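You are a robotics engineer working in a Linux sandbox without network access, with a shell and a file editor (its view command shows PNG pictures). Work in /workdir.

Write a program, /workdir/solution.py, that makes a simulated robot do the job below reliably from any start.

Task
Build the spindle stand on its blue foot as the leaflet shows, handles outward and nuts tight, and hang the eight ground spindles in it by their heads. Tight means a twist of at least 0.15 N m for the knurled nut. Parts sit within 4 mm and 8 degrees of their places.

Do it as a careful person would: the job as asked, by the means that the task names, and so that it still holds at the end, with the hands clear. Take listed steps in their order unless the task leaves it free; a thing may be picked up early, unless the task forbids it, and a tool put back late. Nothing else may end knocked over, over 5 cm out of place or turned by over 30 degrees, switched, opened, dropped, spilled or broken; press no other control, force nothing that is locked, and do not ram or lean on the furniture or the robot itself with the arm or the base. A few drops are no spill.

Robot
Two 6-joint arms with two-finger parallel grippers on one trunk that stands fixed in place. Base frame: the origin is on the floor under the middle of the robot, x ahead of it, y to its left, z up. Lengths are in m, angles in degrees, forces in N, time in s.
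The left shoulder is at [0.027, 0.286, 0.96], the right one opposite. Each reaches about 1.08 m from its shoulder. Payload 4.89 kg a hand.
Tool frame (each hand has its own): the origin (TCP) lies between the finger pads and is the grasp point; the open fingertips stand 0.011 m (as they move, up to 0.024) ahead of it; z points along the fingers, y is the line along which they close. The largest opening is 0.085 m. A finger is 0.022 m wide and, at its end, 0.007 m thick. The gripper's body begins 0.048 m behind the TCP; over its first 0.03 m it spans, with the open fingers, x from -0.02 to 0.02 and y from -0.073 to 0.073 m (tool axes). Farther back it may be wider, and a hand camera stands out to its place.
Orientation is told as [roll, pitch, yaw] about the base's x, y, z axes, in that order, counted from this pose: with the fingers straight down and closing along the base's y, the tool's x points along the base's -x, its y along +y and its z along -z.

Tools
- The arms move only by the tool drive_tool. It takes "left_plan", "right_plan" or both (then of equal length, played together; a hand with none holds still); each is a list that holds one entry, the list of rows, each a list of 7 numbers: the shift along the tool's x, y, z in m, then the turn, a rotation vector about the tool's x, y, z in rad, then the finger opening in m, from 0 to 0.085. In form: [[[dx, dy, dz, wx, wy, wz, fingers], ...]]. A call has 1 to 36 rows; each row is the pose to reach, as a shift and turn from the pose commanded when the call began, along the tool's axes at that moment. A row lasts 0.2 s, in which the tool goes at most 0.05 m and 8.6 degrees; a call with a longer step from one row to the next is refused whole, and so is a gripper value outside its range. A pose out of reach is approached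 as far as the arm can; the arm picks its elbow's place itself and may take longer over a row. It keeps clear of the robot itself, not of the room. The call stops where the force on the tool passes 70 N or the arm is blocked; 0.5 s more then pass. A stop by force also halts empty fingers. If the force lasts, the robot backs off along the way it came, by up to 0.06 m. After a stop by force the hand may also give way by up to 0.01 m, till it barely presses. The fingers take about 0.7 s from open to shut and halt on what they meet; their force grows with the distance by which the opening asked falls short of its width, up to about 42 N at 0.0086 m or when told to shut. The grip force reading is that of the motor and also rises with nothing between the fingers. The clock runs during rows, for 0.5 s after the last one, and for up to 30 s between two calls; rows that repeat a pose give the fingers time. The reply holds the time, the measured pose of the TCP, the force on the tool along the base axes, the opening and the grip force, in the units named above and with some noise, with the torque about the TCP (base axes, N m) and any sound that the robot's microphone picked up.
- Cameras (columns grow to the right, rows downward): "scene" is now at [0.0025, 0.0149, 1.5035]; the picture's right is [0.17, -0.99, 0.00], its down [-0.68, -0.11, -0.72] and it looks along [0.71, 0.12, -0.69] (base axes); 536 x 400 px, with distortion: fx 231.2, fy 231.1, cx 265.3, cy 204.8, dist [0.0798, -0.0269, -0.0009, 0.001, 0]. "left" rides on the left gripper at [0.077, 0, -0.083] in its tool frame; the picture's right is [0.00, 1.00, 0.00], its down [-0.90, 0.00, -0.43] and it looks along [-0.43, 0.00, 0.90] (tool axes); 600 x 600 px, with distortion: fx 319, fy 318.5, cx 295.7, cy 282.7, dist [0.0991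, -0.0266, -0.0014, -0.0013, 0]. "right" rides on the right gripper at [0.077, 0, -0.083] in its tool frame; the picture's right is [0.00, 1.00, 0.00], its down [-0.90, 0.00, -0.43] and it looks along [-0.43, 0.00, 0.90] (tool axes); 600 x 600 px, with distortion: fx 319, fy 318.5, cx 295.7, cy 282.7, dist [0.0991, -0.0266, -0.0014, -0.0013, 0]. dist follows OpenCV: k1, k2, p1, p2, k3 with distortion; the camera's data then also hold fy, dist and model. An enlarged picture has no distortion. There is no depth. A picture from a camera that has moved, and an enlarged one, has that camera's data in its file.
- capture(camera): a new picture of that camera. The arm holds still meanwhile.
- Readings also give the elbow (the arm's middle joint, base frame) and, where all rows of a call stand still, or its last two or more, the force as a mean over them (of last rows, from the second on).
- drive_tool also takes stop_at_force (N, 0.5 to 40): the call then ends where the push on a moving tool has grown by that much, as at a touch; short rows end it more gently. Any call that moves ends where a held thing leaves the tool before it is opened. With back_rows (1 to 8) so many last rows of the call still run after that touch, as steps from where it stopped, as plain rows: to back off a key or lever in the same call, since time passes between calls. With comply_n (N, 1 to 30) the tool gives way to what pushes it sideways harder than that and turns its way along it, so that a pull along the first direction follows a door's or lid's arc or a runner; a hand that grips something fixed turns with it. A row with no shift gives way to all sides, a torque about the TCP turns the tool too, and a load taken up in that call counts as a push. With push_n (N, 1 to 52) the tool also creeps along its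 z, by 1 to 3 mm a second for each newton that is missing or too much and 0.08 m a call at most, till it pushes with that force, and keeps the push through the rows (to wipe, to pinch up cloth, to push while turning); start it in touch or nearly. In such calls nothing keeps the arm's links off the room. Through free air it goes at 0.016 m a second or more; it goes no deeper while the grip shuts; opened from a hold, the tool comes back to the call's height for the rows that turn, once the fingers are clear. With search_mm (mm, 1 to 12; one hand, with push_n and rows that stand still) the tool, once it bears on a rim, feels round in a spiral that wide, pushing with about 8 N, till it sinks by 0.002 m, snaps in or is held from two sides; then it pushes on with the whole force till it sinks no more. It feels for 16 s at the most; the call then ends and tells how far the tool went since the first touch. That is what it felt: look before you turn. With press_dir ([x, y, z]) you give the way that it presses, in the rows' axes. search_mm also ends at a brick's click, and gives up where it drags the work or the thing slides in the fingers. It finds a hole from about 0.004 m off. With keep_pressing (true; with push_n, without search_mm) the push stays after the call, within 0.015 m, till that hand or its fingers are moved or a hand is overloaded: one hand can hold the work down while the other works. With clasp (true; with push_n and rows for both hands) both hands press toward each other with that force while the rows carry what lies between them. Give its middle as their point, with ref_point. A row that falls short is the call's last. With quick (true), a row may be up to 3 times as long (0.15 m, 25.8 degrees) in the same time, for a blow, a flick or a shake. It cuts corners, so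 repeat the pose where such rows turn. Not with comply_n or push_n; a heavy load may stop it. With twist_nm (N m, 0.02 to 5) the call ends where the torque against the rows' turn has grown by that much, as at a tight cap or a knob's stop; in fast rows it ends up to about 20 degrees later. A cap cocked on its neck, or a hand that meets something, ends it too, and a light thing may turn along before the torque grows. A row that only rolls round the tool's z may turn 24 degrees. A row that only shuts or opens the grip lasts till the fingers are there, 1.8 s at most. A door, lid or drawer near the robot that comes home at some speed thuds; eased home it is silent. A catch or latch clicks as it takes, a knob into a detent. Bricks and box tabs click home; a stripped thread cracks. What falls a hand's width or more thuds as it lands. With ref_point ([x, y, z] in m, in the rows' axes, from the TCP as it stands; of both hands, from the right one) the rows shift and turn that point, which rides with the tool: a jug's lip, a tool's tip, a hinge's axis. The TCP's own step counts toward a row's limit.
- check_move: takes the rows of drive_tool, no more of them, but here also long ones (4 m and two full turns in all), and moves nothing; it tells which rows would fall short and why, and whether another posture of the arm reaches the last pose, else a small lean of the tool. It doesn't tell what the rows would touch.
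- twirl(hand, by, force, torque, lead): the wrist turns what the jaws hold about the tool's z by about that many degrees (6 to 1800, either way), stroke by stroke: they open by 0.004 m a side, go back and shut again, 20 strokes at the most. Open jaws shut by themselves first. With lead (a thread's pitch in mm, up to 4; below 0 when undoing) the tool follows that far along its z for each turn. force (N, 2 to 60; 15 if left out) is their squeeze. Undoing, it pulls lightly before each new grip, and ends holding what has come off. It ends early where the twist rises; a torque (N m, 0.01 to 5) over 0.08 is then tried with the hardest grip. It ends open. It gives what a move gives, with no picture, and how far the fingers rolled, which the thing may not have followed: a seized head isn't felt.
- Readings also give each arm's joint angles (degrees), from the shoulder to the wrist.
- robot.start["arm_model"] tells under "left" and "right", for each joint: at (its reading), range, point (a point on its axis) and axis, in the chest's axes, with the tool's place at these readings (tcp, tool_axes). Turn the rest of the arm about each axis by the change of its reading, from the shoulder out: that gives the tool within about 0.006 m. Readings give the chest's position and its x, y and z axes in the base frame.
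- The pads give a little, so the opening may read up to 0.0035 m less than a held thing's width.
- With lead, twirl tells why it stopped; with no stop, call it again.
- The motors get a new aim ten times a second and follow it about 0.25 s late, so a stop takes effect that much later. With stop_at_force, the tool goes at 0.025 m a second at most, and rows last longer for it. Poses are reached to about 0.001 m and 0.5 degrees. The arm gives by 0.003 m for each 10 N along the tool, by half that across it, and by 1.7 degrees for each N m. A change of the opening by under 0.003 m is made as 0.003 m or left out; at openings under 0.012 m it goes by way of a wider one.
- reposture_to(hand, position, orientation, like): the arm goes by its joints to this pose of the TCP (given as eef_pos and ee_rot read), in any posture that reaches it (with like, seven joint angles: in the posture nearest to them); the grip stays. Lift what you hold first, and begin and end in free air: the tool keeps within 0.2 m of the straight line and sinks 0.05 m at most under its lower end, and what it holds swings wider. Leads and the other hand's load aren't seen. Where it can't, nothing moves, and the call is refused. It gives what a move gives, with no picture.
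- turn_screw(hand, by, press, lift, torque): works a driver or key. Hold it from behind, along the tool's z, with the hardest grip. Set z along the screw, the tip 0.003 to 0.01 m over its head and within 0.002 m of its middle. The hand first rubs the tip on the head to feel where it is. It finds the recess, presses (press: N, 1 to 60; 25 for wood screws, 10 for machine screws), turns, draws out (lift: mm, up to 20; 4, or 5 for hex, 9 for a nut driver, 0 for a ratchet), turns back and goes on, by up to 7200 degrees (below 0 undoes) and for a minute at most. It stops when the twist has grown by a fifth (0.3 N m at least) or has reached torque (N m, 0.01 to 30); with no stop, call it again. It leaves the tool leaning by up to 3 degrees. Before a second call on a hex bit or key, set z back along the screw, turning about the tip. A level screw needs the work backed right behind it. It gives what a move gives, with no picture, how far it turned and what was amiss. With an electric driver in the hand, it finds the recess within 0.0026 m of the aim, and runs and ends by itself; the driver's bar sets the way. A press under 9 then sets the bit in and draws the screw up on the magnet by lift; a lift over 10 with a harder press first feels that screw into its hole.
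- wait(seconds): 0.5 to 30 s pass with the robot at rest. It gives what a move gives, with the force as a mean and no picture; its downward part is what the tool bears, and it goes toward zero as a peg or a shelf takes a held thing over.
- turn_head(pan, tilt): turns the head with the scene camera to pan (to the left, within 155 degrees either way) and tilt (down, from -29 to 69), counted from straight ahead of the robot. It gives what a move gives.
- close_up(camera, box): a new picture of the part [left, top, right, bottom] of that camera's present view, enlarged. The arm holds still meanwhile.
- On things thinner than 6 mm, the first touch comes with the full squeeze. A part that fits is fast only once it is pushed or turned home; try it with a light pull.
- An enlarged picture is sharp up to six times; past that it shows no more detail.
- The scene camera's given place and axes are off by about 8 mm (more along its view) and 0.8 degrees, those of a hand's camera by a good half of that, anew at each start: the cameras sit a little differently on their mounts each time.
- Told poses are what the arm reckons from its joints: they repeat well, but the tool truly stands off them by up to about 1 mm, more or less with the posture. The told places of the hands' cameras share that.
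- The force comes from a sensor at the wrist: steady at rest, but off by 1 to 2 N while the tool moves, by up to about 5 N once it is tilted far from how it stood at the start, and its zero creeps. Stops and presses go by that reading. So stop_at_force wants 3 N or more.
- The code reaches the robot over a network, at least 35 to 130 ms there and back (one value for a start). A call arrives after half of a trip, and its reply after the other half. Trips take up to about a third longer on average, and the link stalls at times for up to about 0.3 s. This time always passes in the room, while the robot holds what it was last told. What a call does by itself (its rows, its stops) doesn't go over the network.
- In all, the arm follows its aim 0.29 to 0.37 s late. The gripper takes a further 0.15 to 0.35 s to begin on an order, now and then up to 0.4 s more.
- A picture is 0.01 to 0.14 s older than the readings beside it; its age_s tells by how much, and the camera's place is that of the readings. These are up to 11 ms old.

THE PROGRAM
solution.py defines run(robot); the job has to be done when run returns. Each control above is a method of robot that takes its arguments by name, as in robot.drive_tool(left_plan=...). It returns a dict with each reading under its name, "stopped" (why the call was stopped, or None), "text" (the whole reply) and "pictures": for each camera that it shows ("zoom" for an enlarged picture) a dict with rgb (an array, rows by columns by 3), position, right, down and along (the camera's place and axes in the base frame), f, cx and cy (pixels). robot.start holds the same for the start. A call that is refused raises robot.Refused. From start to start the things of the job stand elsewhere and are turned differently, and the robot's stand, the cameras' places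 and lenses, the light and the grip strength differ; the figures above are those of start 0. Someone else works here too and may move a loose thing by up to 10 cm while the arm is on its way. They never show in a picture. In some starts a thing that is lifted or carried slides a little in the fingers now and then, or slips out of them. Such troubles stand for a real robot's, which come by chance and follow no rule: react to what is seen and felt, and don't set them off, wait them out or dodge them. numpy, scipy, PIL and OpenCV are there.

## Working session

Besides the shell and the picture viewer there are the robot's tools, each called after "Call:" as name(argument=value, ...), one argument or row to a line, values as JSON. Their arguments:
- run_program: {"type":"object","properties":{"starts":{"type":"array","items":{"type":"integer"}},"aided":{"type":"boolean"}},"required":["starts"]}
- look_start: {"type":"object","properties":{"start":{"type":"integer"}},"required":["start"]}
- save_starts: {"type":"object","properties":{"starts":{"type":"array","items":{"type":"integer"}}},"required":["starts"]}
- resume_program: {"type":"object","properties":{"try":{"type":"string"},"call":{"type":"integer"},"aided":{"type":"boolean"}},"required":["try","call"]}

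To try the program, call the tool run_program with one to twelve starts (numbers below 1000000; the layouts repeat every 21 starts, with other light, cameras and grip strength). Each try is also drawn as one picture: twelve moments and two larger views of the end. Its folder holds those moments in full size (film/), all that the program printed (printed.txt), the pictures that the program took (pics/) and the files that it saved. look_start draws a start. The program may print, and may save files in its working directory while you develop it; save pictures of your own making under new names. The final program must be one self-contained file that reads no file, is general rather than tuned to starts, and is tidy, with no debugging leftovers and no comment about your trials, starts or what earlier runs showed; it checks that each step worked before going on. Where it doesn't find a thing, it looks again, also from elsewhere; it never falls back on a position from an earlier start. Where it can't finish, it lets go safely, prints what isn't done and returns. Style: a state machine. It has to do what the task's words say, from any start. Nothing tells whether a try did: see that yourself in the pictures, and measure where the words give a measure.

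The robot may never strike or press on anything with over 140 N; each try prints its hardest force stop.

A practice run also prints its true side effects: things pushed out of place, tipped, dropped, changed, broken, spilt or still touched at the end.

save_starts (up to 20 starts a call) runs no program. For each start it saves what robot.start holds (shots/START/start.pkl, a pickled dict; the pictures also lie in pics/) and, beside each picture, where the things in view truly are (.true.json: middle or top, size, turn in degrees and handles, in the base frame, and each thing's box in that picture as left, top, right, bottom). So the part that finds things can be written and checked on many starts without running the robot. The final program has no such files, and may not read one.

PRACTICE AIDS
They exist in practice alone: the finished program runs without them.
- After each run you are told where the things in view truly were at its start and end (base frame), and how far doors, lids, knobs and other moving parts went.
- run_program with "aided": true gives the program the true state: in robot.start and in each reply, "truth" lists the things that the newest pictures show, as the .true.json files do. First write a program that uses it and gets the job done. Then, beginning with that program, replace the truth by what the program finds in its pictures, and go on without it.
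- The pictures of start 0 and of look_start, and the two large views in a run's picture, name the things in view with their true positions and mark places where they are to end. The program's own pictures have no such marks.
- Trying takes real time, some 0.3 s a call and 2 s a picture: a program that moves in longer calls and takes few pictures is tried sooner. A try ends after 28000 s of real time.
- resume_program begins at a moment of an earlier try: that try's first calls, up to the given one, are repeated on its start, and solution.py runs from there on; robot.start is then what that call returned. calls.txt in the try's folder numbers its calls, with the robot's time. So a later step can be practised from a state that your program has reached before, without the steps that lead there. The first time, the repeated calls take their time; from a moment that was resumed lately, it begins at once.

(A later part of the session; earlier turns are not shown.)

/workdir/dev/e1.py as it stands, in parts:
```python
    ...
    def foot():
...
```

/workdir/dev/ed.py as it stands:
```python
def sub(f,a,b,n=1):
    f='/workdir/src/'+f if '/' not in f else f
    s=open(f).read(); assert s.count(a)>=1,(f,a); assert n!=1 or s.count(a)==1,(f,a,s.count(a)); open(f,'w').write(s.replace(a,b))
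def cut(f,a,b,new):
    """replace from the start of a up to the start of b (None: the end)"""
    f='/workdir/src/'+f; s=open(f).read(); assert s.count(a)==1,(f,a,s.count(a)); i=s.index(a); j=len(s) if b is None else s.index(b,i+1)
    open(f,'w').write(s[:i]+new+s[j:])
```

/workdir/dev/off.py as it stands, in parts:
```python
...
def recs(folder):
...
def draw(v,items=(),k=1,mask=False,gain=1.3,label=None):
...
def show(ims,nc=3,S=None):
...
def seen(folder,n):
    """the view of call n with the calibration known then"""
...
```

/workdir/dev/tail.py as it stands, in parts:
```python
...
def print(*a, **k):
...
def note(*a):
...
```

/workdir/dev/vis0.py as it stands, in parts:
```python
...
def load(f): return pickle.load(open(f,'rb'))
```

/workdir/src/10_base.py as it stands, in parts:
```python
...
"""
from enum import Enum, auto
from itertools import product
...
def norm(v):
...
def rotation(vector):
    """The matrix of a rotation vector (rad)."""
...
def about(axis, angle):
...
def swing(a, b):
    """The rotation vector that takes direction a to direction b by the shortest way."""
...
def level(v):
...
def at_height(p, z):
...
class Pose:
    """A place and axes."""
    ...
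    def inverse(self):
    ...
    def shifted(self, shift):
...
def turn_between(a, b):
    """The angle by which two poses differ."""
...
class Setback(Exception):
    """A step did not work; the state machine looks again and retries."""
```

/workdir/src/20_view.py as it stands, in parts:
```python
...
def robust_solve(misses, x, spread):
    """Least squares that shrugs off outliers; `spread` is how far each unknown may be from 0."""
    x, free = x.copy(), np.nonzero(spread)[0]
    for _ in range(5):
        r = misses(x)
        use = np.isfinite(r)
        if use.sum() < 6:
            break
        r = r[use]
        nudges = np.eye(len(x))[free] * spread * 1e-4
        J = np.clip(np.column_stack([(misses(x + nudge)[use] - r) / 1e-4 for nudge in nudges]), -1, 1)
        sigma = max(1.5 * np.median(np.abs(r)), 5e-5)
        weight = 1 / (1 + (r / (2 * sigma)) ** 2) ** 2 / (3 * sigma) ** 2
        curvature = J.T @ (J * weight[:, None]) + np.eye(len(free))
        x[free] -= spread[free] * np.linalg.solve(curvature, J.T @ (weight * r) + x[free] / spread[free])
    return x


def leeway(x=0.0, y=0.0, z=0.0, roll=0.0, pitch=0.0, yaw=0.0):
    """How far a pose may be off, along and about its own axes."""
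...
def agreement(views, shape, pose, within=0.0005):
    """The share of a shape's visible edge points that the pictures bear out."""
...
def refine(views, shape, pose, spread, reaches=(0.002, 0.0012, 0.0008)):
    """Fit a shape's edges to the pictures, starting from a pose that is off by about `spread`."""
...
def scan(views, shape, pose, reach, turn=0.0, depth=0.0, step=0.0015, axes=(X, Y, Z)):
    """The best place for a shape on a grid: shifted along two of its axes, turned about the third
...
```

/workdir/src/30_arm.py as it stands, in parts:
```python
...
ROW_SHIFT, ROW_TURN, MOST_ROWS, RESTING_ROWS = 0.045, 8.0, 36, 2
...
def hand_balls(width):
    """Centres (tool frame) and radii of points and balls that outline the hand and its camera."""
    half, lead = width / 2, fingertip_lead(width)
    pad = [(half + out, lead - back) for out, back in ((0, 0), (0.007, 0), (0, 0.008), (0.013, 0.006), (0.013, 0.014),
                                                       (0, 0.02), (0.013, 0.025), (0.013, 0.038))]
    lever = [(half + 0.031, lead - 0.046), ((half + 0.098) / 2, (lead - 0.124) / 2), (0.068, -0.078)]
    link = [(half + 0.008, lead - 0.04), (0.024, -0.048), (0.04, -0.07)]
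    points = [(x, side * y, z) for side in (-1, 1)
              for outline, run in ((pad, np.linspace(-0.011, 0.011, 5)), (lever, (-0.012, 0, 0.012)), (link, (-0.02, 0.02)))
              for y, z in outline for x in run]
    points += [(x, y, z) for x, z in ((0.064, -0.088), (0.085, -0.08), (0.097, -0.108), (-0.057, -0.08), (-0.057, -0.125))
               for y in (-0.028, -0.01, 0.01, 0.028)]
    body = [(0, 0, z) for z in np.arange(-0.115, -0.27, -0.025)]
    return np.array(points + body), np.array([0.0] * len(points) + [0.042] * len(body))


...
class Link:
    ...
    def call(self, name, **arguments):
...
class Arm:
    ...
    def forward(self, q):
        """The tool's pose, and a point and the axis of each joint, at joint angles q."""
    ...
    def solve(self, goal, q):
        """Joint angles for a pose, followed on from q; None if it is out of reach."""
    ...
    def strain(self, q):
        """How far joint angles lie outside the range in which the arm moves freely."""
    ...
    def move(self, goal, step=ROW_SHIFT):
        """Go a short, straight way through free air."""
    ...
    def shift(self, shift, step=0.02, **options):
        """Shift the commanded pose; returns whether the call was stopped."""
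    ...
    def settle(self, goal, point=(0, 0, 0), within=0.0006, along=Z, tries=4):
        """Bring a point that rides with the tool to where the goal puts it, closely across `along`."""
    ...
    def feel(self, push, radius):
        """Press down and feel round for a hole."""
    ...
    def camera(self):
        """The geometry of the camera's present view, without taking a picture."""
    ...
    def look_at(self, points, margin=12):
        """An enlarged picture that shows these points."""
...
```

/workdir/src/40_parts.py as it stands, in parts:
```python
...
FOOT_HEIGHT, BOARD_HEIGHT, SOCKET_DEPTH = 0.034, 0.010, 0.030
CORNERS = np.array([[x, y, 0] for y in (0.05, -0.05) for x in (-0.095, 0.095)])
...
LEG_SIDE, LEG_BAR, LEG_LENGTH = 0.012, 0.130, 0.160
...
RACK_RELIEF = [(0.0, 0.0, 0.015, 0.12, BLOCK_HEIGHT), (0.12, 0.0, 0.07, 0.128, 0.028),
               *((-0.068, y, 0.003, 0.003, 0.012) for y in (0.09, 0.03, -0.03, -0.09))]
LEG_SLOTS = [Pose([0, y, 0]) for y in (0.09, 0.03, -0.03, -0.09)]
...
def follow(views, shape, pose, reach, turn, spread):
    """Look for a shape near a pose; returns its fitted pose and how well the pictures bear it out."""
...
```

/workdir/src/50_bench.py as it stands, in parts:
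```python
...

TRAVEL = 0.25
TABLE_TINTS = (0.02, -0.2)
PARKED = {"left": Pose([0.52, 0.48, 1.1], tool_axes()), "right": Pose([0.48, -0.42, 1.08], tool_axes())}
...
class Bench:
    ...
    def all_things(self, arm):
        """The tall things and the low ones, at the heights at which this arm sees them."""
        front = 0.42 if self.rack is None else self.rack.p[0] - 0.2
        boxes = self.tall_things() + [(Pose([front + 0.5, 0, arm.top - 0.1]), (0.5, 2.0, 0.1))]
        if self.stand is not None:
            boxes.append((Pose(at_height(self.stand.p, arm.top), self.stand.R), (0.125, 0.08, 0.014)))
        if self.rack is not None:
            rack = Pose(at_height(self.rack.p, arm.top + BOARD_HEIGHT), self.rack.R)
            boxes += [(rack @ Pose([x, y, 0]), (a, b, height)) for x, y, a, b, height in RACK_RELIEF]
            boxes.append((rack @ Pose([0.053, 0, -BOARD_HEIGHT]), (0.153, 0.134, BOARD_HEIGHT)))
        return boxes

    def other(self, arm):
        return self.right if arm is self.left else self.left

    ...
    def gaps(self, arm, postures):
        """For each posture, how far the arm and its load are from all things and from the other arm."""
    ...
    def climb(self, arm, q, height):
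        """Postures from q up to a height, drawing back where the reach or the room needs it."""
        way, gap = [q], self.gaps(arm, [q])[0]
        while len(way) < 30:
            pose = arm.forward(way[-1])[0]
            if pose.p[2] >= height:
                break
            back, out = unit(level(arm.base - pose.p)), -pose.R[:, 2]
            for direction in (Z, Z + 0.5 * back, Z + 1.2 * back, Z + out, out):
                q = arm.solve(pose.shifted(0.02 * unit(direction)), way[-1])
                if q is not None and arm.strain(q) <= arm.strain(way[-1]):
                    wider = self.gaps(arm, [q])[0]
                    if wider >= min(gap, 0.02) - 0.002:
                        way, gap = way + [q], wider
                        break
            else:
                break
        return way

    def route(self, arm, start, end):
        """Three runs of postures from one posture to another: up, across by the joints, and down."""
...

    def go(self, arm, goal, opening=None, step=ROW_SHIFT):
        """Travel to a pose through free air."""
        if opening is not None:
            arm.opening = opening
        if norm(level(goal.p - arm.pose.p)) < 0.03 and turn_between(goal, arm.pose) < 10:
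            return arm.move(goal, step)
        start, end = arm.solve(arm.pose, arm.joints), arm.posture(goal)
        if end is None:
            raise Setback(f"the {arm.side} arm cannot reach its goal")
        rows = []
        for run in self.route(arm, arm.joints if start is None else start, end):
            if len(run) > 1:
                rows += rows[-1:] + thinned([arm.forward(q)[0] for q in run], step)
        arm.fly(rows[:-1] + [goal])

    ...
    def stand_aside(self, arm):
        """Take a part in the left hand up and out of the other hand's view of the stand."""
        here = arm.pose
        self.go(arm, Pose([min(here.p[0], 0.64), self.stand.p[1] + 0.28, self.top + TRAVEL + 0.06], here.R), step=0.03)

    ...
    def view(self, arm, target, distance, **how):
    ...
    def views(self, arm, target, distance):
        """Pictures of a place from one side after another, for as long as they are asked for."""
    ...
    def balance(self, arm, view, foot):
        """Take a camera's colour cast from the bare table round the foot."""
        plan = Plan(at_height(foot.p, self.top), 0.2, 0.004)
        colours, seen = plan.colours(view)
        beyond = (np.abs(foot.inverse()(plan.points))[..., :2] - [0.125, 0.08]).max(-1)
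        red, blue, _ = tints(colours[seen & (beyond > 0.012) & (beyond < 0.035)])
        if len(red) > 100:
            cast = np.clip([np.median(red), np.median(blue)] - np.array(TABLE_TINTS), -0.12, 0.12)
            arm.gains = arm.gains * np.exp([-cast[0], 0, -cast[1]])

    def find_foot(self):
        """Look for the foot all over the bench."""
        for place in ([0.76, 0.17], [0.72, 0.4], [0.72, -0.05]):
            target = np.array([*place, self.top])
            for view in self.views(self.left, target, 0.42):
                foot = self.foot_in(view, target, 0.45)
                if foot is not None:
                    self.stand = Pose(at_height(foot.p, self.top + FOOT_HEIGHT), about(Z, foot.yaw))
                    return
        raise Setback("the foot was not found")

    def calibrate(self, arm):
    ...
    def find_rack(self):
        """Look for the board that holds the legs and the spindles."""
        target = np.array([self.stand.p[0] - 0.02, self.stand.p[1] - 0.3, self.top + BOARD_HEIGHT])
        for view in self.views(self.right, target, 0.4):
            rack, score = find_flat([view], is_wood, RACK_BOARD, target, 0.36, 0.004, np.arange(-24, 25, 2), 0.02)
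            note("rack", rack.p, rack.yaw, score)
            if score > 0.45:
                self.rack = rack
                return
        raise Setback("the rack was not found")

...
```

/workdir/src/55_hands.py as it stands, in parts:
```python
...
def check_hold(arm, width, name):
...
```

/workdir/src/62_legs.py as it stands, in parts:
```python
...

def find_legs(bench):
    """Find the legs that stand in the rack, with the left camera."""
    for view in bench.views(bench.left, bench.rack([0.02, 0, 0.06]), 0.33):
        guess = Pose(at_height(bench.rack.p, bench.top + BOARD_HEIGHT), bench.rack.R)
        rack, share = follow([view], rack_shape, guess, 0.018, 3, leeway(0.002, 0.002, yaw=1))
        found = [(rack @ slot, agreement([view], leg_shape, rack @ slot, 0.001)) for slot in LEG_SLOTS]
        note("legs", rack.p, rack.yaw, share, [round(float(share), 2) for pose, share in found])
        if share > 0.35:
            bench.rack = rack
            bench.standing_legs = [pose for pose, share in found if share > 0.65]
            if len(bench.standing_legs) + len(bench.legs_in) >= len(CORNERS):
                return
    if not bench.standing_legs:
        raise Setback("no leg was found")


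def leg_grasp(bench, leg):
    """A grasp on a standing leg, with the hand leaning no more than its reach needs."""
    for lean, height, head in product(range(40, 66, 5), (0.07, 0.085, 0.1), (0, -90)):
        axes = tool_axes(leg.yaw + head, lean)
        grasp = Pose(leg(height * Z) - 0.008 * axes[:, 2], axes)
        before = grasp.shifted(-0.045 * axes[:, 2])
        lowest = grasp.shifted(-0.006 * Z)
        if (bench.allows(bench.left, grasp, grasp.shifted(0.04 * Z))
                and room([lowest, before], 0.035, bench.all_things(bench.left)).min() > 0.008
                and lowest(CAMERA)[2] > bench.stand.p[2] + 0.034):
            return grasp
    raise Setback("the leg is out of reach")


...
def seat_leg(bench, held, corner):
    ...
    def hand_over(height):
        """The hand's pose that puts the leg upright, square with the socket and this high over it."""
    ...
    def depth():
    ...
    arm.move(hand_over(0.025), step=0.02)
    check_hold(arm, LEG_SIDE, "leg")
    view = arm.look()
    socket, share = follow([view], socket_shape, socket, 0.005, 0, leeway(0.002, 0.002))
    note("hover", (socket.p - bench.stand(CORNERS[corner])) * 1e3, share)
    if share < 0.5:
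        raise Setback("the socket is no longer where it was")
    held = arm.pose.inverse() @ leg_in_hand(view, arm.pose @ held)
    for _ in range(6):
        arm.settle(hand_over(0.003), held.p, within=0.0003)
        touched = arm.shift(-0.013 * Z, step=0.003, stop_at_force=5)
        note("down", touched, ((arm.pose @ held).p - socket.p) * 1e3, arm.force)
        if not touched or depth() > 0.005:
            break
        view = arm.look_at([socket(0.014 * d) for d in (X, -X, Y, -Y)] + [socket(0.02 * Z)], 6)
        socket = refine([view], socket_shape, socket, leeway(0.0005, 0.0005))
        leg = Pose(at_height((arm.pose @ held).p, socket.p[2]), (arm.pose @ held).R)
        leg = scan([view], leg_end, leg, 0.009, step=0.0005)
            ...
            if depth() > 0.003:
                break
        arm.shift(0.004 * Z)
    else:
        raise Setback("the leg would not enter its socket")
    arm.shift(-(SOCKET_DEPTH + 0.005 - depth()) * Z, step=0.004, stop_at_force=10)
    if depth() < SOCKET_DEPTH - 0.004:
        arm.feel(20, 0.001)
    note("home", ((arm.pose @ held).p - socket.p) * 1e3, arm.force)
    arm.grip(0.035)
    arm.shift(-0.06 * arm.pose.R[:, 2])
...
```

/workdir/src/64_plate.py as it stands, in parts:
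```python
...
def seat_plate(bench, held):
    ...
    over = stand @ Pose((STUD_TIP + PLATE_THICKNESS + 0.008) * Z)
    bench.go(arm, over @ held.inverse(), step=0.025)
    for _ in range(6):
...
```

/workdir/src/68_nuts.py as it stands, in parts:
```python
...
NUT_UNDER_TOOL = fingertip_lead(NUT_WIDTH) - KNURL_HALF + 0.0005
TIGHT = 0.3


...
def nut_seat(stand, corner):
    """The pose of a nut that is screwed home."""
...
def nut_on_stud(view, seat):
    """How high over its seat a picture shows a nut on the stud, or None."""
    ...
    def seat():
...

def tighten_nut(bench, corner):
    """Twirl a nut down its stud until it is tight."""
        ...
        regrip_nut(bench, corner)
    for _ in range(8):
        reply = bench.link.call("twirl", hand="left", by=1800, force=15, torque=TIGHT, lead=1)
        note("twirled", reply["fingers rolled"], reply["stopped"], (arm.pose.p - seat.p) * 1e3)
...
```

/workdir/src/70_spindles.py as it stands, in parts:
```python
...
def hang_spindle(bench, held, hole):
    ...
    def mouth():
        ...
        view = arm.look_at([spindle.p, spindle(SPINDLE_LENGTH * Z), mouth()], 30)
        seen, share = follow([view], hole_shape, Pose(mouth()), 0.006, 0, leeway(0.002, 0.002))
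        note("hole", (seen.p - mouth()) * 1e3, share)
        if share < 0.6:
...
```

```bash
cd /workdir && python3 - <<'E'
exec(open('dev/off.py').read())
f='024_start36'
ims=[]
for n,name,kw,r in recs(f):
    if 750<=n<=800 and r.get('pictures') and name in('capture',) and kw['camera']=='right':
        ims.append(draw(seen(f,n),label=n))
print(len(ims)); show(ims[:4],2)
E
```

```text
5
```

View /workdir/pics/m.png

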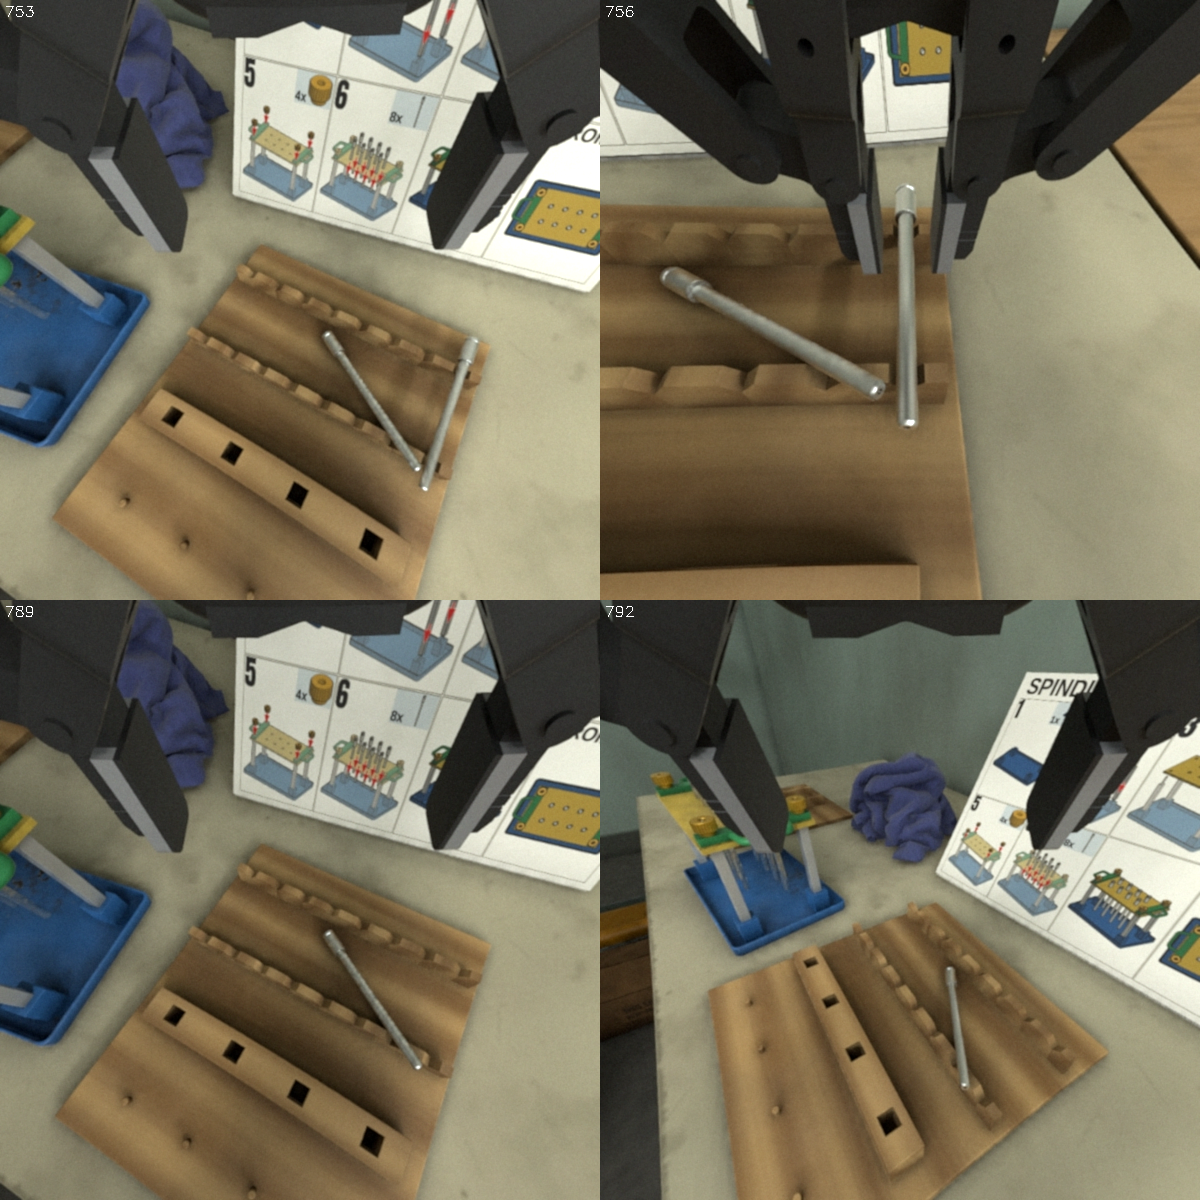

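```bash
cd /workdir && python3 - <<'E'
exec(open('dev/off.py').read())
ims=[]
for s in (0,3,5,7,11,19):
    st=pickle.load(open(f'shots/{s}/start.pkl','rb')); ims.append(st['pictures']['scene']['rgb'].copy())
cv2.imwrite('pics/m.png',np.vstack([np.hstack(ims[:3]),np.hstack(ims[3:])])[:,:,::-1])
E
```

```text
(no output)
```

View /workdir/pics/m.png

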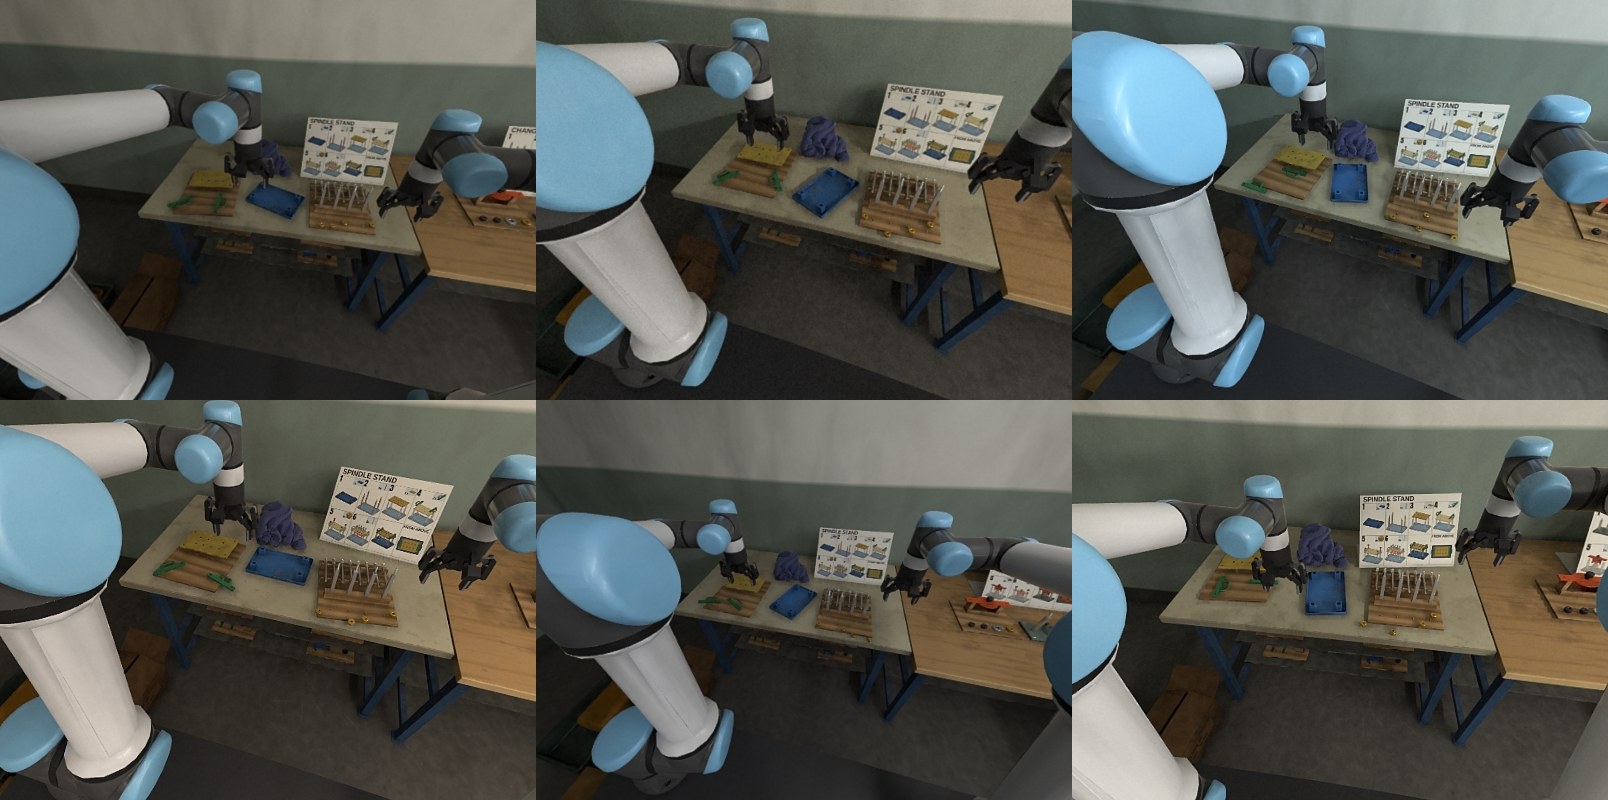

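```bash
cd /workdir && cp -r src src_024 && python3 - <<'E'
exec(open('dev/ed.py').read())
# --- outline of the pads
sub('30_arm.py','''    pad = [(half + out, lead - back) for out, back in ((0, 0), (0.007, 0), (0, 0.008), (0.013, 0.006), (0.013, 0.014),
                                                       (0, 0.02), (0.013, 0.025), (0.013, 0.038))]
''','''    pad = [(half + out, lead - back) for out, backs in ((0, (0, 0.004, 0.008, 0.014, 0.02)), (0.0035, [0]), (0.007, [0]),
                                                        (0.01, [0.003]), (0.013, (0.006, 0.01, 0.014, 0.019, 0.025, 0.038)))
           for back in backs]
''')
sub('30_arm.py','np.linspace(-0.011, 0.011, 5)), (lever','np.linspace(-0.011, 0.011, 7)), (lever')
sub('40_parts.py','(-0.068, y, 0.003, 0.003, 0.012)','(-0.068, y, 0.0035, 0.0035, 0.012)')
# --- neighbouring bench
sub('50_bench.py','''            boxes.append((rack @ Pose([0.053, 0, -BOARD_HEIGHT]), (0.153, 0.134, BOARD_HEIGHT)))
        return boxes
''','''            boxes.append((rack @ Pose([0.053, 0, -BOARD_HEIGHT]), (0.153, 0.134, BOARD_HEIGHT)))
            neighbour = Pose([front + 0.36, rack.p[1] - 0.68, arm.top - 0.1])
            boxes.append((neighbour, (0.5, 0.5, 0.1)))
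        return boxes
''')
# --- routes
sub('50_bench.py','''            for direction in (Z, Z + 0.5 * back, Z + 1.2 * back, Z + out, out):
''','''            compass = [about(Z, angle) @ back for angle in (0, 45, -45, 90, -90, 135, -135, 180)]
            for direction in (Z, Z + 0.5 * back, Z + out, out, *(rise * Z + aside for rise in (1, 0.3) for aside in compass)):
''')
sub('50_bench.py','''    def go(self, arm, goal, opening=None, step=ROW_SHIFT):
        """Travel to a pose through free air."""
        if opening is not None:
            arm.opening = opening
        if norm(level(goal.p - arm.pose.p)) < 0.03 and turn_between(goal, arm.pose) < 10:
            return arm.move(goal, step)
        start, end = arm.solve(arm.pose, arm.joints), arm.posture(goal)
        if end is None:
            raise Setback(f"the {arm.side} arm cannot reach its goal")
        rows = []
        for run in self.route(arm, arm.joints if start is None else start, end):
''','''    def low_route(self, arm, start, end):
        """Three runs of postures for a load: up, straight across no higher than is needed, and down; or None."""
        first, last = arm.forward(start)[0], arm.forward(end)[0]
        pitch, room_wanted = 0.012, 0.025
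        count = int(max(norm(level(last.p - first.p)) / pitch, np.degrees(np.abs(end - start)).max() / 2.5)) + 2
        run, guides = pitch * np.arange(count), np.linspace(start, end, count)
        line = [Pose(at_height(p, 0), arm.forward(q)[0].R) for p, q in zip(np.linspace(first.p, last.p, count), guides)]
        ends = self.gaps(arm, [start, end]) - 0.002
        needs = np.minimum(np.minimum(ends[0] + 0.25 * run, ends[1] + 0.25 * run[::-1]), room_wanted)

        def posture(k, z):
            q = arm.solve(line[k].shifted(z * Z), guides[k])
            fine = q is not None and arm.strain(q) <= max(arm.strain(start), 0.03)
            return q if fine and self.gaps(arm, [q])[0] >= needs[k] else None

        heights = np.maximum(first.p[2] - run, last.p[2] - run[::-1])
        for k, pose in enumerate(line):
            lowest = pose(np.vstack([hand_balls(arm.width)[0], arm.load]))[:, 2].min()
            least = max(heights[k], self.top + LOW_TRAVEL - lowest)
            z = next((z for z in least + np.arange(0, 0.25, 0.008) if posture(k, z) is not None), None)
            if z is None:
                return None
            heights = np.maximum(heights, z - np.abs(run - run[k]))
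        runs = [[posture(0, z) for z in np.arange(first.p[2], heights[0] + 0.004, 0.008)],
                [posture(k, z) for k, z in enumerate(heights)],
                [posture(-1, z) for z in np.arange(last.p[2], heights[-1] + 0.004, 0.008)[::-1]]]
        return None if any(q is None for run in runs for q in run) else runs

    def go(self, arm, goal, opening=None):
        """Travel to a pose through free air; slowly and low over the bench with a part in the hand."""
        if opening is not None:
            arm.opening = opening
        loaded = arm.opening == 0
        step = LOADED_SHIFT if loaded else ROW_SHIFT
        if norm(level(goal.p - arm.pose.p)) < 0.03 and turn_between(goal, arm.pose) < 10:
            return arm.move(goal, step)
        start, end = arm.solve(arm.pose, arm.joints), arm.posture(goal)
        start = arm.joints if start is None else start
        if end is None:
            raise Setback(f"the {arm.side} arm cannot reach its goal")
        rows = []
        for run in (loaded and self.low_route(arm, start, end)) or self.route(arm, start, end):
''')
sub('50_bench.py','TRAVEL = 0.25\n','TRAVEL, LOW_TRAVEL, LOADED_SHIFT = 0.25, 0.055, 0.026\n')
sub('50_bench.py',', here.R), step=0.03)',', here.R))')
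sub('64_plate.py','bench.go(arm, over @ held.inverse(), step=0.025)','bench.go(arm, over @ held.inverse())')
# --- colour balance
sub('50_bench.py','''- np.array(TABLE_TINTS), -0.12, 0.12)
            arm.gains = arm.gains * np.exp([-cast[0], 0, -cast[1]])
''','''- np.array(TABLE_TINTS), -0.3, 0.3)
            change = np.exp([-cast[0], 0, -cast[1]], dtype=np.float32)
            arm.gains, view.image = arm.gains * change, view.image * change
''')
sub('50_bench.py','''about(Z, foot.yaw))
                    return
        raise Setback("the foot was not found")''','''about(Z, foot.yaw))
                    self.balance(self.left, view, foot)
                    return
        raise Setback("the foot was not found")''')
sub('50_bench.py','''        for view in self.views(self.right, target, 0.4):
            rack, score''','''        for view in self.views(self.right, target, 0.4):
            if self.rack is None:
                self.balance(self.right, view, self.stand)
            rack, score''')
# --- spindle hole scan
sub('70_spindles.py','''        seen, share = follow([view], hole_shape, Pose(mouth()), 0.006, 0, leeway(0.002, 0.002))
''','''        seen = scan([view], hole_shape, Pose(mouth()), 0.006, step=0.0007)
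        seen, share = follow([view], hole_shape, seen, 0, 0, leeway(0.001, 0.001))
''')
# --- twirl
sub('68_nuts.py','TIGHT = 0.3\n','TIGHT, LEAST_TIGHT = 0.24, 0.18\n')
cut('68_nuts.py','    for _ in range(8):\n        reply = bench.link.call("twirl"',None,'''    for _ in range(5):
        stopped = bench.link.call("twirl", hand="left", by=1800, force=25, torque=TIGHT, lead=1)["stopped"]
        note("twirled", bench.link.readings["fingers rolled"], stopped, (arm.pose.p - seat.p) * 1e3)
        if stopped:
            break
    arm.opening = arm.width
    height = nut_on_stud(arm.look_at([seat.p], 50), nut_seat(bench.stand, corner))
    arm.shift(0.04 * Z)
    if twist_reached(stopped or "") < LEAST_TIGHT or height is None or height > 0.0025:
        raise Setback("the nut is not tight")
''')
sub('68_nuts.py','def tighten_nut(bench, corner):','''def twist_reached(stopped):
    """The torque at which a twirl ended, by its own account."""
    slipped = re.search(r"about ([0-9.]+) N m", stopped)
    return float(slipped.group(1)) if slipped else TIGHT * ("torque asked for" in stopped)


def tighten_nut(bench, corner):''')
sub('10_base.py','from enum import','import re\nfrom enum import')
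E
grep -n "step=" src/*.py | grep "go(" ; grep -h "touch\|^#[0-9]* down\|home\|seated" runs/024_start3[0-2]/log.txt | grep -v "plate\|handle" | head -70
```

```text
#89 down True [ 0.1002 -0.1599  0.1825] [0.2 2.8 1.2]
#90 touch [-2.1458 -0.5559  0.0024] 0.5938 1.0
#96 down False [ 0.6632 -0.0431 -9.7771] [0.6 3.1 0. ]
#97 home [  1.0632   0.0569 -30.2771] [0.8 2.5 1.1]
#100 seated [-0.0229 -0.0614  0.0505] 0.0678 0.8519
#117 down True [-0.1537  0.0053  0.0988] [0.6 2.7 0.7]
#118 touch [-3.1729 -0.671   0.0052] 0.5469 1.0
#121 down False [  0.6285  -0.0653 -10.096 ] [0.3 2.9 0.1]
#122 home [  0.7271  -0.171  -29.9948] [-0.2  2.7  0.7]
#125 seated [-0.0145  0.0334 -0.0542] 0.0739 0.8333
#142 down True [ 0.3565  0.008  -0.9126] [0.7 2.5 1.4]
#143 touch [-0.9187 -0.5642 -0.0016] 0.625 1.0
#149 down False [ 0.5818 -0.365  -9.4004] [ 1.5  2.4 -0.1]
#150 home [  0.8241  -0.465  -29.7702] [2.3 3.5 9.2]
#153 seated [-0.0286 -0.1302  0.2818] 0.1865 0.7407
#170 down False [  0.227    0.3756 -10.6852] [0.  2.5 0. ]
#171 home [  0.425    0.2648 -30.155 ] [0.6 2.5 1.7]
#174 seated [-0.0397  0.0479  0.3552] 0.0281 0.8519
#566 down False [ 0.1166  0.1895 -9.5251] [-0.2  0.7 -0.5]
#600 down False [-0.5743  0.2936 -9.2922] [-0.2  1.  -0.1]
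#634 down False [-0.1497 -0.2042 -8.9253] [-0.2  0.4 -0.2]
#671 down False [ 0.2952 -0.1213 -8.3302] [-0.4  0.5 -0.2]
#710 down False [-0.5156  0.1159 -8.9422] [0.  0.5 0.1]
#741 down False [-0.5818 -0.0556 -9.1358] [-0.3  0.1 -0.5]
#776 down False [-0.3866  0.4758 -8.3603] [ 0.   0.4 -0.8]
#809 down False [-0.0541 -0.2847 -8.3069] [-0.5  1.2 -0.5]
#93 down True [ 0.1659  0.0569 -0.1933] [-0.7  2.2  0.3]
#94 touch [ 3.598   0.1584 -0.0003] 0.7188 1.0
#100 down False [  0.4965  -0.029  -10.3972] [-0.8  2.5 -1. ]
#101 home [  0.9308   0.0538 -30.0367] [-0.5  3.1  7.7]
#104 seated [-0.0173  0.0677  0.8359] 0.0385 0.7778
#121 down True [-0.1026 -0.2919  0.0912] [-0.8  2.7  0.1]
#122 touch [3.054  0.6624 0.0032] 0.7031 1.0
#128 down False [ 0.2049  0.4287 -9.6471] [2.3 2.2 0.3]
#129 home [  0.1351   0.3218 -30.0412] [-0.2  2.3  1.3]
#132 seated [-0.0017  0.1802  0.7414] 0.0666 0.9259
#148 down True [-0.0399 -0.0987  2.0532] [-0.7  2.5  0.1]
#149 touch [ 2.1244 -0.6509  0.0081] 0.7969 1.0
#152 down False [ 0.0244  0.1491 -9.2919] [-1.   2.3 -0.6]
#153 home [  0.4244   0.0491 -29.5919] [-1.1  2.4 -0.3]
#156 seated [-0.0633  0.1024  0.6112] 0.0573 0.8889
#173 down False [ 0.1314  0.2163 -8.9044] [-0.8  3.  -1.2]
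#174 home [ -0.1671   0.1284 -29.3933] [-1.1  2.2  0.6]
#177 seated [-0.0158 -0.028   0.4527] 0.0277 0.8889
#467 down False [-0.0751 -0.6315 -9.2588] [ 0.2  0.4 -0.8]
#505 down False [ 0.2108  0.2481 -8.8578] [ 0.4  0.1 -1. ]
#541 down False [-0.284   0.2841 -8.8027] [ 0.   0.  -1.8]
#576 down False [ 0.1586  0.5359 -8.9506] [ 0.6  0.1 -1. ]
#611 down False [-0.573   0.049  -9.1411] [ 0.4  0.3 -1.8]
#646 down False [ 0.4219  0.0838 -9.0634] [ 0.2  0.4 -0.9]
#681 down False [-0.1105  0.4622 -9.1567] [ 0.9 -0.3 -1. ]
#727 down False [ 0.4418  0.0015 -8.9009] [ 0.5  0.3 -1.7]
```

```bash
cd /workdir && python3 - <<'E'
exec(open('dev/ed.py').read())
cut('62_legs.py','    for _ in range(6):\n        arm.settle(hand_over(0.003)','    note("home"','''    for attempt in range(8):
        arm.settle(hand_over(0.003), held.p, within=0.0003)
        touched = arm.shift(-0.015 * Z, step=0.003, stop_at_force=5)
        note("down", touched, ((arm.pose @ held).p - socket.p) * 1e3, arm.force)
        if depth() > 0.006:
            break
        check_hold(arm, LEG_SIDE, "leg")
        view = arm.look_at([socket(0.014 * d) for d in (X, -X, Y, -Y)] + [socket(0.02 * Z)], 6)
        socket = refine([view], socket_shape, socket, leeway(0.0005, 0.0005))
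        leg = arm.pose @ held
        end = scan([view], leg_end, Pose(at_height(leg.p, socket.p[2]), leg.R), 0.009, step=0.0005)
        end = refine([view], leg_end, end, leeway(0.001, 0.001), (0.0008, 0.0005))
        note("touch", (end.p - socket.p) * 1e3, agreement([view], socket_shape, socket), agreement([view], leg_end, end))
        if attempt and norm(level(end.p - leg.p)) > 0.0025:
            # So large a change after the first touch means that the leg has swung in the fingers.
            pads = arm.pose(0.008 * Z)
            end = Pose(end.p, rotation(swing(leg.p - pads, end.p - pads)) @ end.R)
        held = arm.pose.inverse() @ end
        if attempt >= 3 and norm(end.p - socket.p) < 0.001:
            arm.feel(6, 0.001)
            if depth() > 0.003:
                break
        arm.shift(0.004 * Z)
    else:
        raise Setback("the leg would not enter its socket")
    arm.shift(-(SOCKET_DEPTH + 0.005 - depth()) * Z, step=0.004, stop_at_force=10)
    if depth() < 0.01:
        raise Setback("the leg sticks in its socket")
    if depth() < SOCKET_DEPTH - 0.004:
        arm.feel(20, 0.001)
''')
cut('62_legs.py','def find_legs(bench):','def leg_grasp','''def find_legs(bench):
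    """Find the legs that stand in the rack, with the left camera."""
    missing, shares = len(CORNERS) - len(bench.legs_in), []
    for view in bench.views(bench.left, bench.rack([0.02, 0, 0.06]), 0.33):
        guess = Pose(at_height(bench.rack.p, bench.top + BOARD_HEIGHT), bench.rack.R)
        rack, share = follow([view], rack_shape, guess, 0.018, 3, leeway(0.002, 0.002, yaw=1))
        if share > 0.3:
            bench.rack = rack
            shares.append([agreement([view], leg_shape, rack @ slot, 0.001) for slot in LEG_SLOTS])
            note("legs", rack.p, rack.yaw, share, np.array(shares[-1]))
            if (np.max(shares, 0) > 0.65).sum() >= missing:
                break
    if not shares:
        raise Setback("the rack is no longer where it was")
    best = np.max(shares, 0)
    bench.standing_legs = [bench.rack @ LEG_SLOTS[k] for k in sorted(np.argsort(-best)[:missing]) if best[k] > 0.55]


''')
E
grep -h "^#[0-9]* legs" runs/024_*/log.txt | head -30; grep -h "handle in hand\|lowered\|handle seated\|handle grasp" runs/024_start39/log.txt
```

```text
#74 legs [ 0.7669 -0.1197  0.7495] 6.9296 0.6481 [0.91, 0.93, 0.89, 0.93]
#202 legs [ 0.767  -0.12    0.7495] 7.1044 0.4877 [0.43, 0.31, 0.35, 0.89]
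#205 legs [ 0.7677 -0.1194  0.7495] 6.9089 0.4028 [0.24, 0.31, 0.37, 0.93]
#208 legs [ 0.7667 -0.119   0.7495] 6.8677 0.4074 [0.26, 0.26, 0.13, 0.59]
#220 legs [ 0.7669 -0.1202  0.7495] 7.1033 0.4799 [0.46, 0.19, 0.3, 0.85]
#223 legs [ 0.7669 -0.1186  0.7495] 6.5466 0.3951 [0.31, 0.26, 0.41, 0.91]
#226 legs [ 0.7669 -0.1188  0.7495] 6.6882 0.4352 [0.3, 0.46, 0.19, 0.56]
#238 legs [ 0.7669 -0.1202  0.7495] 7.1713 0.4645 [0.37, 0.13, 0.3, 0.91]
#241 legs [ 0.7681 -0.1198  0.7495] 6.9996 0.4074 [0.3, 0.28, 0.33, 0.89]
#244 legs [ 0.7668 -0.1189  0.7495] 6.7395 0.4213 [0.28, 0.28, 0.15, 0.56]
#256 legs [ 0.7669 -0.1201  0.7495] 7.1385 0.4769 [0.39, 0.15, 0.26, 0.89]
#259 legs [ 0.7677 -0.1195  0.7495] 7.0433 0.392 [0.31, 0.35, 0.28, 0.93]
#262 legs [ 0.7666 -0.1188  0.7495] 6.7118 0.4321 [0.28, 0.24, 0.17, 0.61]
#74 legs [ 0.7381 -0.1696  0.7486] 8.1224 0.608 [0.91, 0.87, 0.91, 0.67]
#76 legs [ 0.6589 -0.1812  0.7489] -2.8158 0.5988 [0.89, 0.93, 0.94, 0.94]
#73 legs [ 0.6642 -0.1809  0.7495] 9.2946 0.6358 [0.93, 0.94, 0.85, 0.83]
#74 legs [ 0.7655 -0.0812  0.7487] 0.0208 0.5802 [0.89, 0.89, 0.94, 0.93]
#77 legs [ 0.6977 -0.0692  0.7483] -5.7716 0.5864 [0.81, 0.85, 0.93, 0.78]
#74 legs [ 0.7217 -0.0437  0.7489] -1.8526 0.5679 [0.83, 0.91, 0.85, 0.93]
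#89 legs [ 0.779  -0.1291  0.7493] -5.6511 0.625 [0.85, 0.59, 0.83, 0.89]
#92 legs [ 0.7796 -0.1292  0.7493] -5.46 0.6265 [0.8, 0.67, 0.61, 0.85]
#95 legs [ 0.7789 -0.1287  0.7493] -5.7901 0.6019 [0.87, 0.85, 0.83, 0.63]
#76 legs [ 0.6812 -0.1884  0.7484] 2.5289 0.662 [0.91, 0.91, 0.96, 0.93]
#72 legs [ 0.7646 -0.1696  0.749 ] 2.3758 0.6188 [0.89, 0.93, 0.91, 0.89]
#75 legs [ 0.7927 -0.1357  0.7495] -0.1424 0.6034 [0.94, 0.87, 0.94, 0.91]
#187 lowered [  0.7672   0.1727 105.1764] [ 1.5 -1.8  2. ] [ 0.09 -0.16  0.28]
#201 handle grasp 90 0 0 0 1
#212 handle in hand [-2.3214 -1.7452 -0.1294] 1.0829 0.9286
#214 lowered [-0.3988 -0.0483  0.3859] [ 0.2 -0.2 -0.1] [0.07 0.05 0.01]
#217 handle seated [0.0765 0.3237 0.266 ] 2.1087 0.825
#226 handle grasp -90 0 0 0 -1
#236 handle in hand [-3.0563 -0.7554 -1.0494] 0.4382 0.7941
#238 lowered [ 0.4412 -0.1174 -0.1361] [-0.6  0.2  0.2] [-0.05 -0.05 -0.01]
#241 handle seated [ 0.3279 -0.5875 -0.2135] 0.669 0.725
```

```bash
cd /workdir && for f in runs/024_*/log.txt; do echo $f; grep -A1 "handle in hand" $f | grep -v "^--" | cut -c1-110 | paste - - | cut -c1-150; done
```

```text
runs/024_start28/log.txt
runs/024_start30/log.txt
#253 handle in hand [-5.0219 -1.9591 -0.5339] 0.9378 0.8169	#258 lowered [-0.1528 -0.6868  2.49  ] [0.3 0.4 0.8] [-0.07  0.05  0.01]
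#283 handle in hand [-3.9288 -1.086   0.298 ] 0.6204 0.7313	#286 lowered [ 0.1121 -0.1304  0.2257] [-0.2  0.5  1.3] [-0.08 -0.01  0.  ]
runs/024_start31/log.txt
#225 handle in hand [1.6084 1.589  0.0276] 1.0255 0.8696	#230 lowered [ 0.0041 -0.697   0.8904] [ 0.1 -0.7  0.3] [0.11 0.03 0.  ]
#255 handle in hand [1.262  2.0788 0.4101] 0.618 0.8429	#260 lowered [ 0.1314 -0.1976  0.5709] [-0.8  0.8  0.8] [-0.1  -0.06 -0.01]
runs/024_start32/log.txt
runs/024_start33/log.txt
#215 handle in hand [-2.6575  0.0702  0.2582] 0.8062 0.8406	#217 lowered [-0.6925  0.0288  1.1382] [0.6 0.  0.4] [-0.02  0.13  0.01]
#239 handle in hand [-1.17    0.8024 -1.9818] 1.4002 0.875	#244 lowered [-0.071  -0.5429 -1.2273] [0.1 0.1 3.5] [ 0.05 -0.05  0.03]
runs/024_start34/log.txt
#209 handle in hand [-1.221  -1.4213  0.1991] 0.5715 0.9014	#212 lowered [-0.4225  0.0454  1.4133] [-0.1  0.   0.8] [0.   0.01 0.01]
#237 handle in hand [-0.7722 -1.4262 -1.2147] 0.2885 0.9286	#242 lowered [ 0.4816 -0.4318 -0.2852] [ 0.  -0.3  0.8] [0.04 0.05 0.01]
runs/024_start35/log.txt
#255 handle in hand [-3.8786 -2.7179 -0.0506] 0.7759 0.8261	#260 lowered [0.4895 0.3122 0.5244] [-0.2  0.5  0.9] [-0.06  0.03  0.01]
#285 handle in hand [-1.7438 -1.9725 -1.6842] 0.4157 0.7286	#290 lowered [0.7739 0.1263 0.3234] [0.3 0.1 0.3] [-0.03  0.08  0.02]
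runs/024_start36/log.txt
#247 handle in hand [ 0.089  -1.0107  0.1445] 1.2747 0.8551	#252 lowered [ 0.2151 -0.8311  0.1305] [-0.8  0.3  1.3] [-0.01 -0.05 -0.01]
#273 handle in hand [-0.0501 -0.9294 -0.0833] 0.9533 0.9	#278 lowered [-0.7903  0.1145  0.0159] [0.5 0.1 2.4] [-0.01  0.15 -0.03]
runs/024_start37/log.txt
runs/024_start38/log.txt
#223 handle in hand [1.2258 0.3823 0.4387] 0.7005 0.8551	#226 lowered [-0.1773 -0.1663  0.6909] [-1.7  0.9  0. ] [-0.12 -0.24  0.03]
#249 handle in hand [1.4077 0.5402 0.5937] 1.9888 0.8824	#252 lowered [0.1166 0.08   0.2581] [ 0.3  0.8 -0.1] [-0.12  0.02  0.07]
runs/024_start39/log.txt
#212 handle in hand [-2.3214 -1.7452 -0.1294] 1.0829 0.9286	#214 lowered [-0.3988 -0.0483  0.3859] [ 0.2 -0.2 -0.1] [0.07 0.05 0.01]
#236 handle in hand [-3.0563 -0.7554 -1.0494] 0.4382 0.7941	#238 lowered [ 0.4412 -0.1174 -0.1361] [-0.6  0.2  0.2] [-0.05 -0.05 -0.01]
runs/024_start40/log.txt
#225 handle in hand [-3.1822  1.1368  1.5135] 2.1544 0.8939	#230 lowered [-0.1448 -0.6934 26.531 ] [ 0.4  0.5 -0.1] [-0.07  0.06 -0.01]
#232 handle in hand [-2.0956 -0.0172 -0.3726] 0.2251 0.6866	#234 lowered [-0.3319  0.4352 25.7454] [0.8 0.  0.9] [0.01 0.16 0.01]
#236 handle in hand [ 1.9898 -0.2298  0.3169] 0.8689 0.791	#240 lowered [-0.0229 -0.2184 26.971 ] [ 0.7 -0.8 -0.2] [0.12 0.12 0.02]
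#242 handle in hand [ 0.7468  0.2418 -0.5806] 0.4575 0.806	#245 lowered [-0.5588 -0.1679  1.8981] [-0.3  0.   0.2] [0.   0.   0.01]
#271 handle in hand [-1.2364  1.462  -0.2783] 0.4134 0.8676	#273 lowered [ 0.3064  0.1321 -0.0672] [ 1.  -0.4  1.3] [ 0.05  0.22 -0.01]
```

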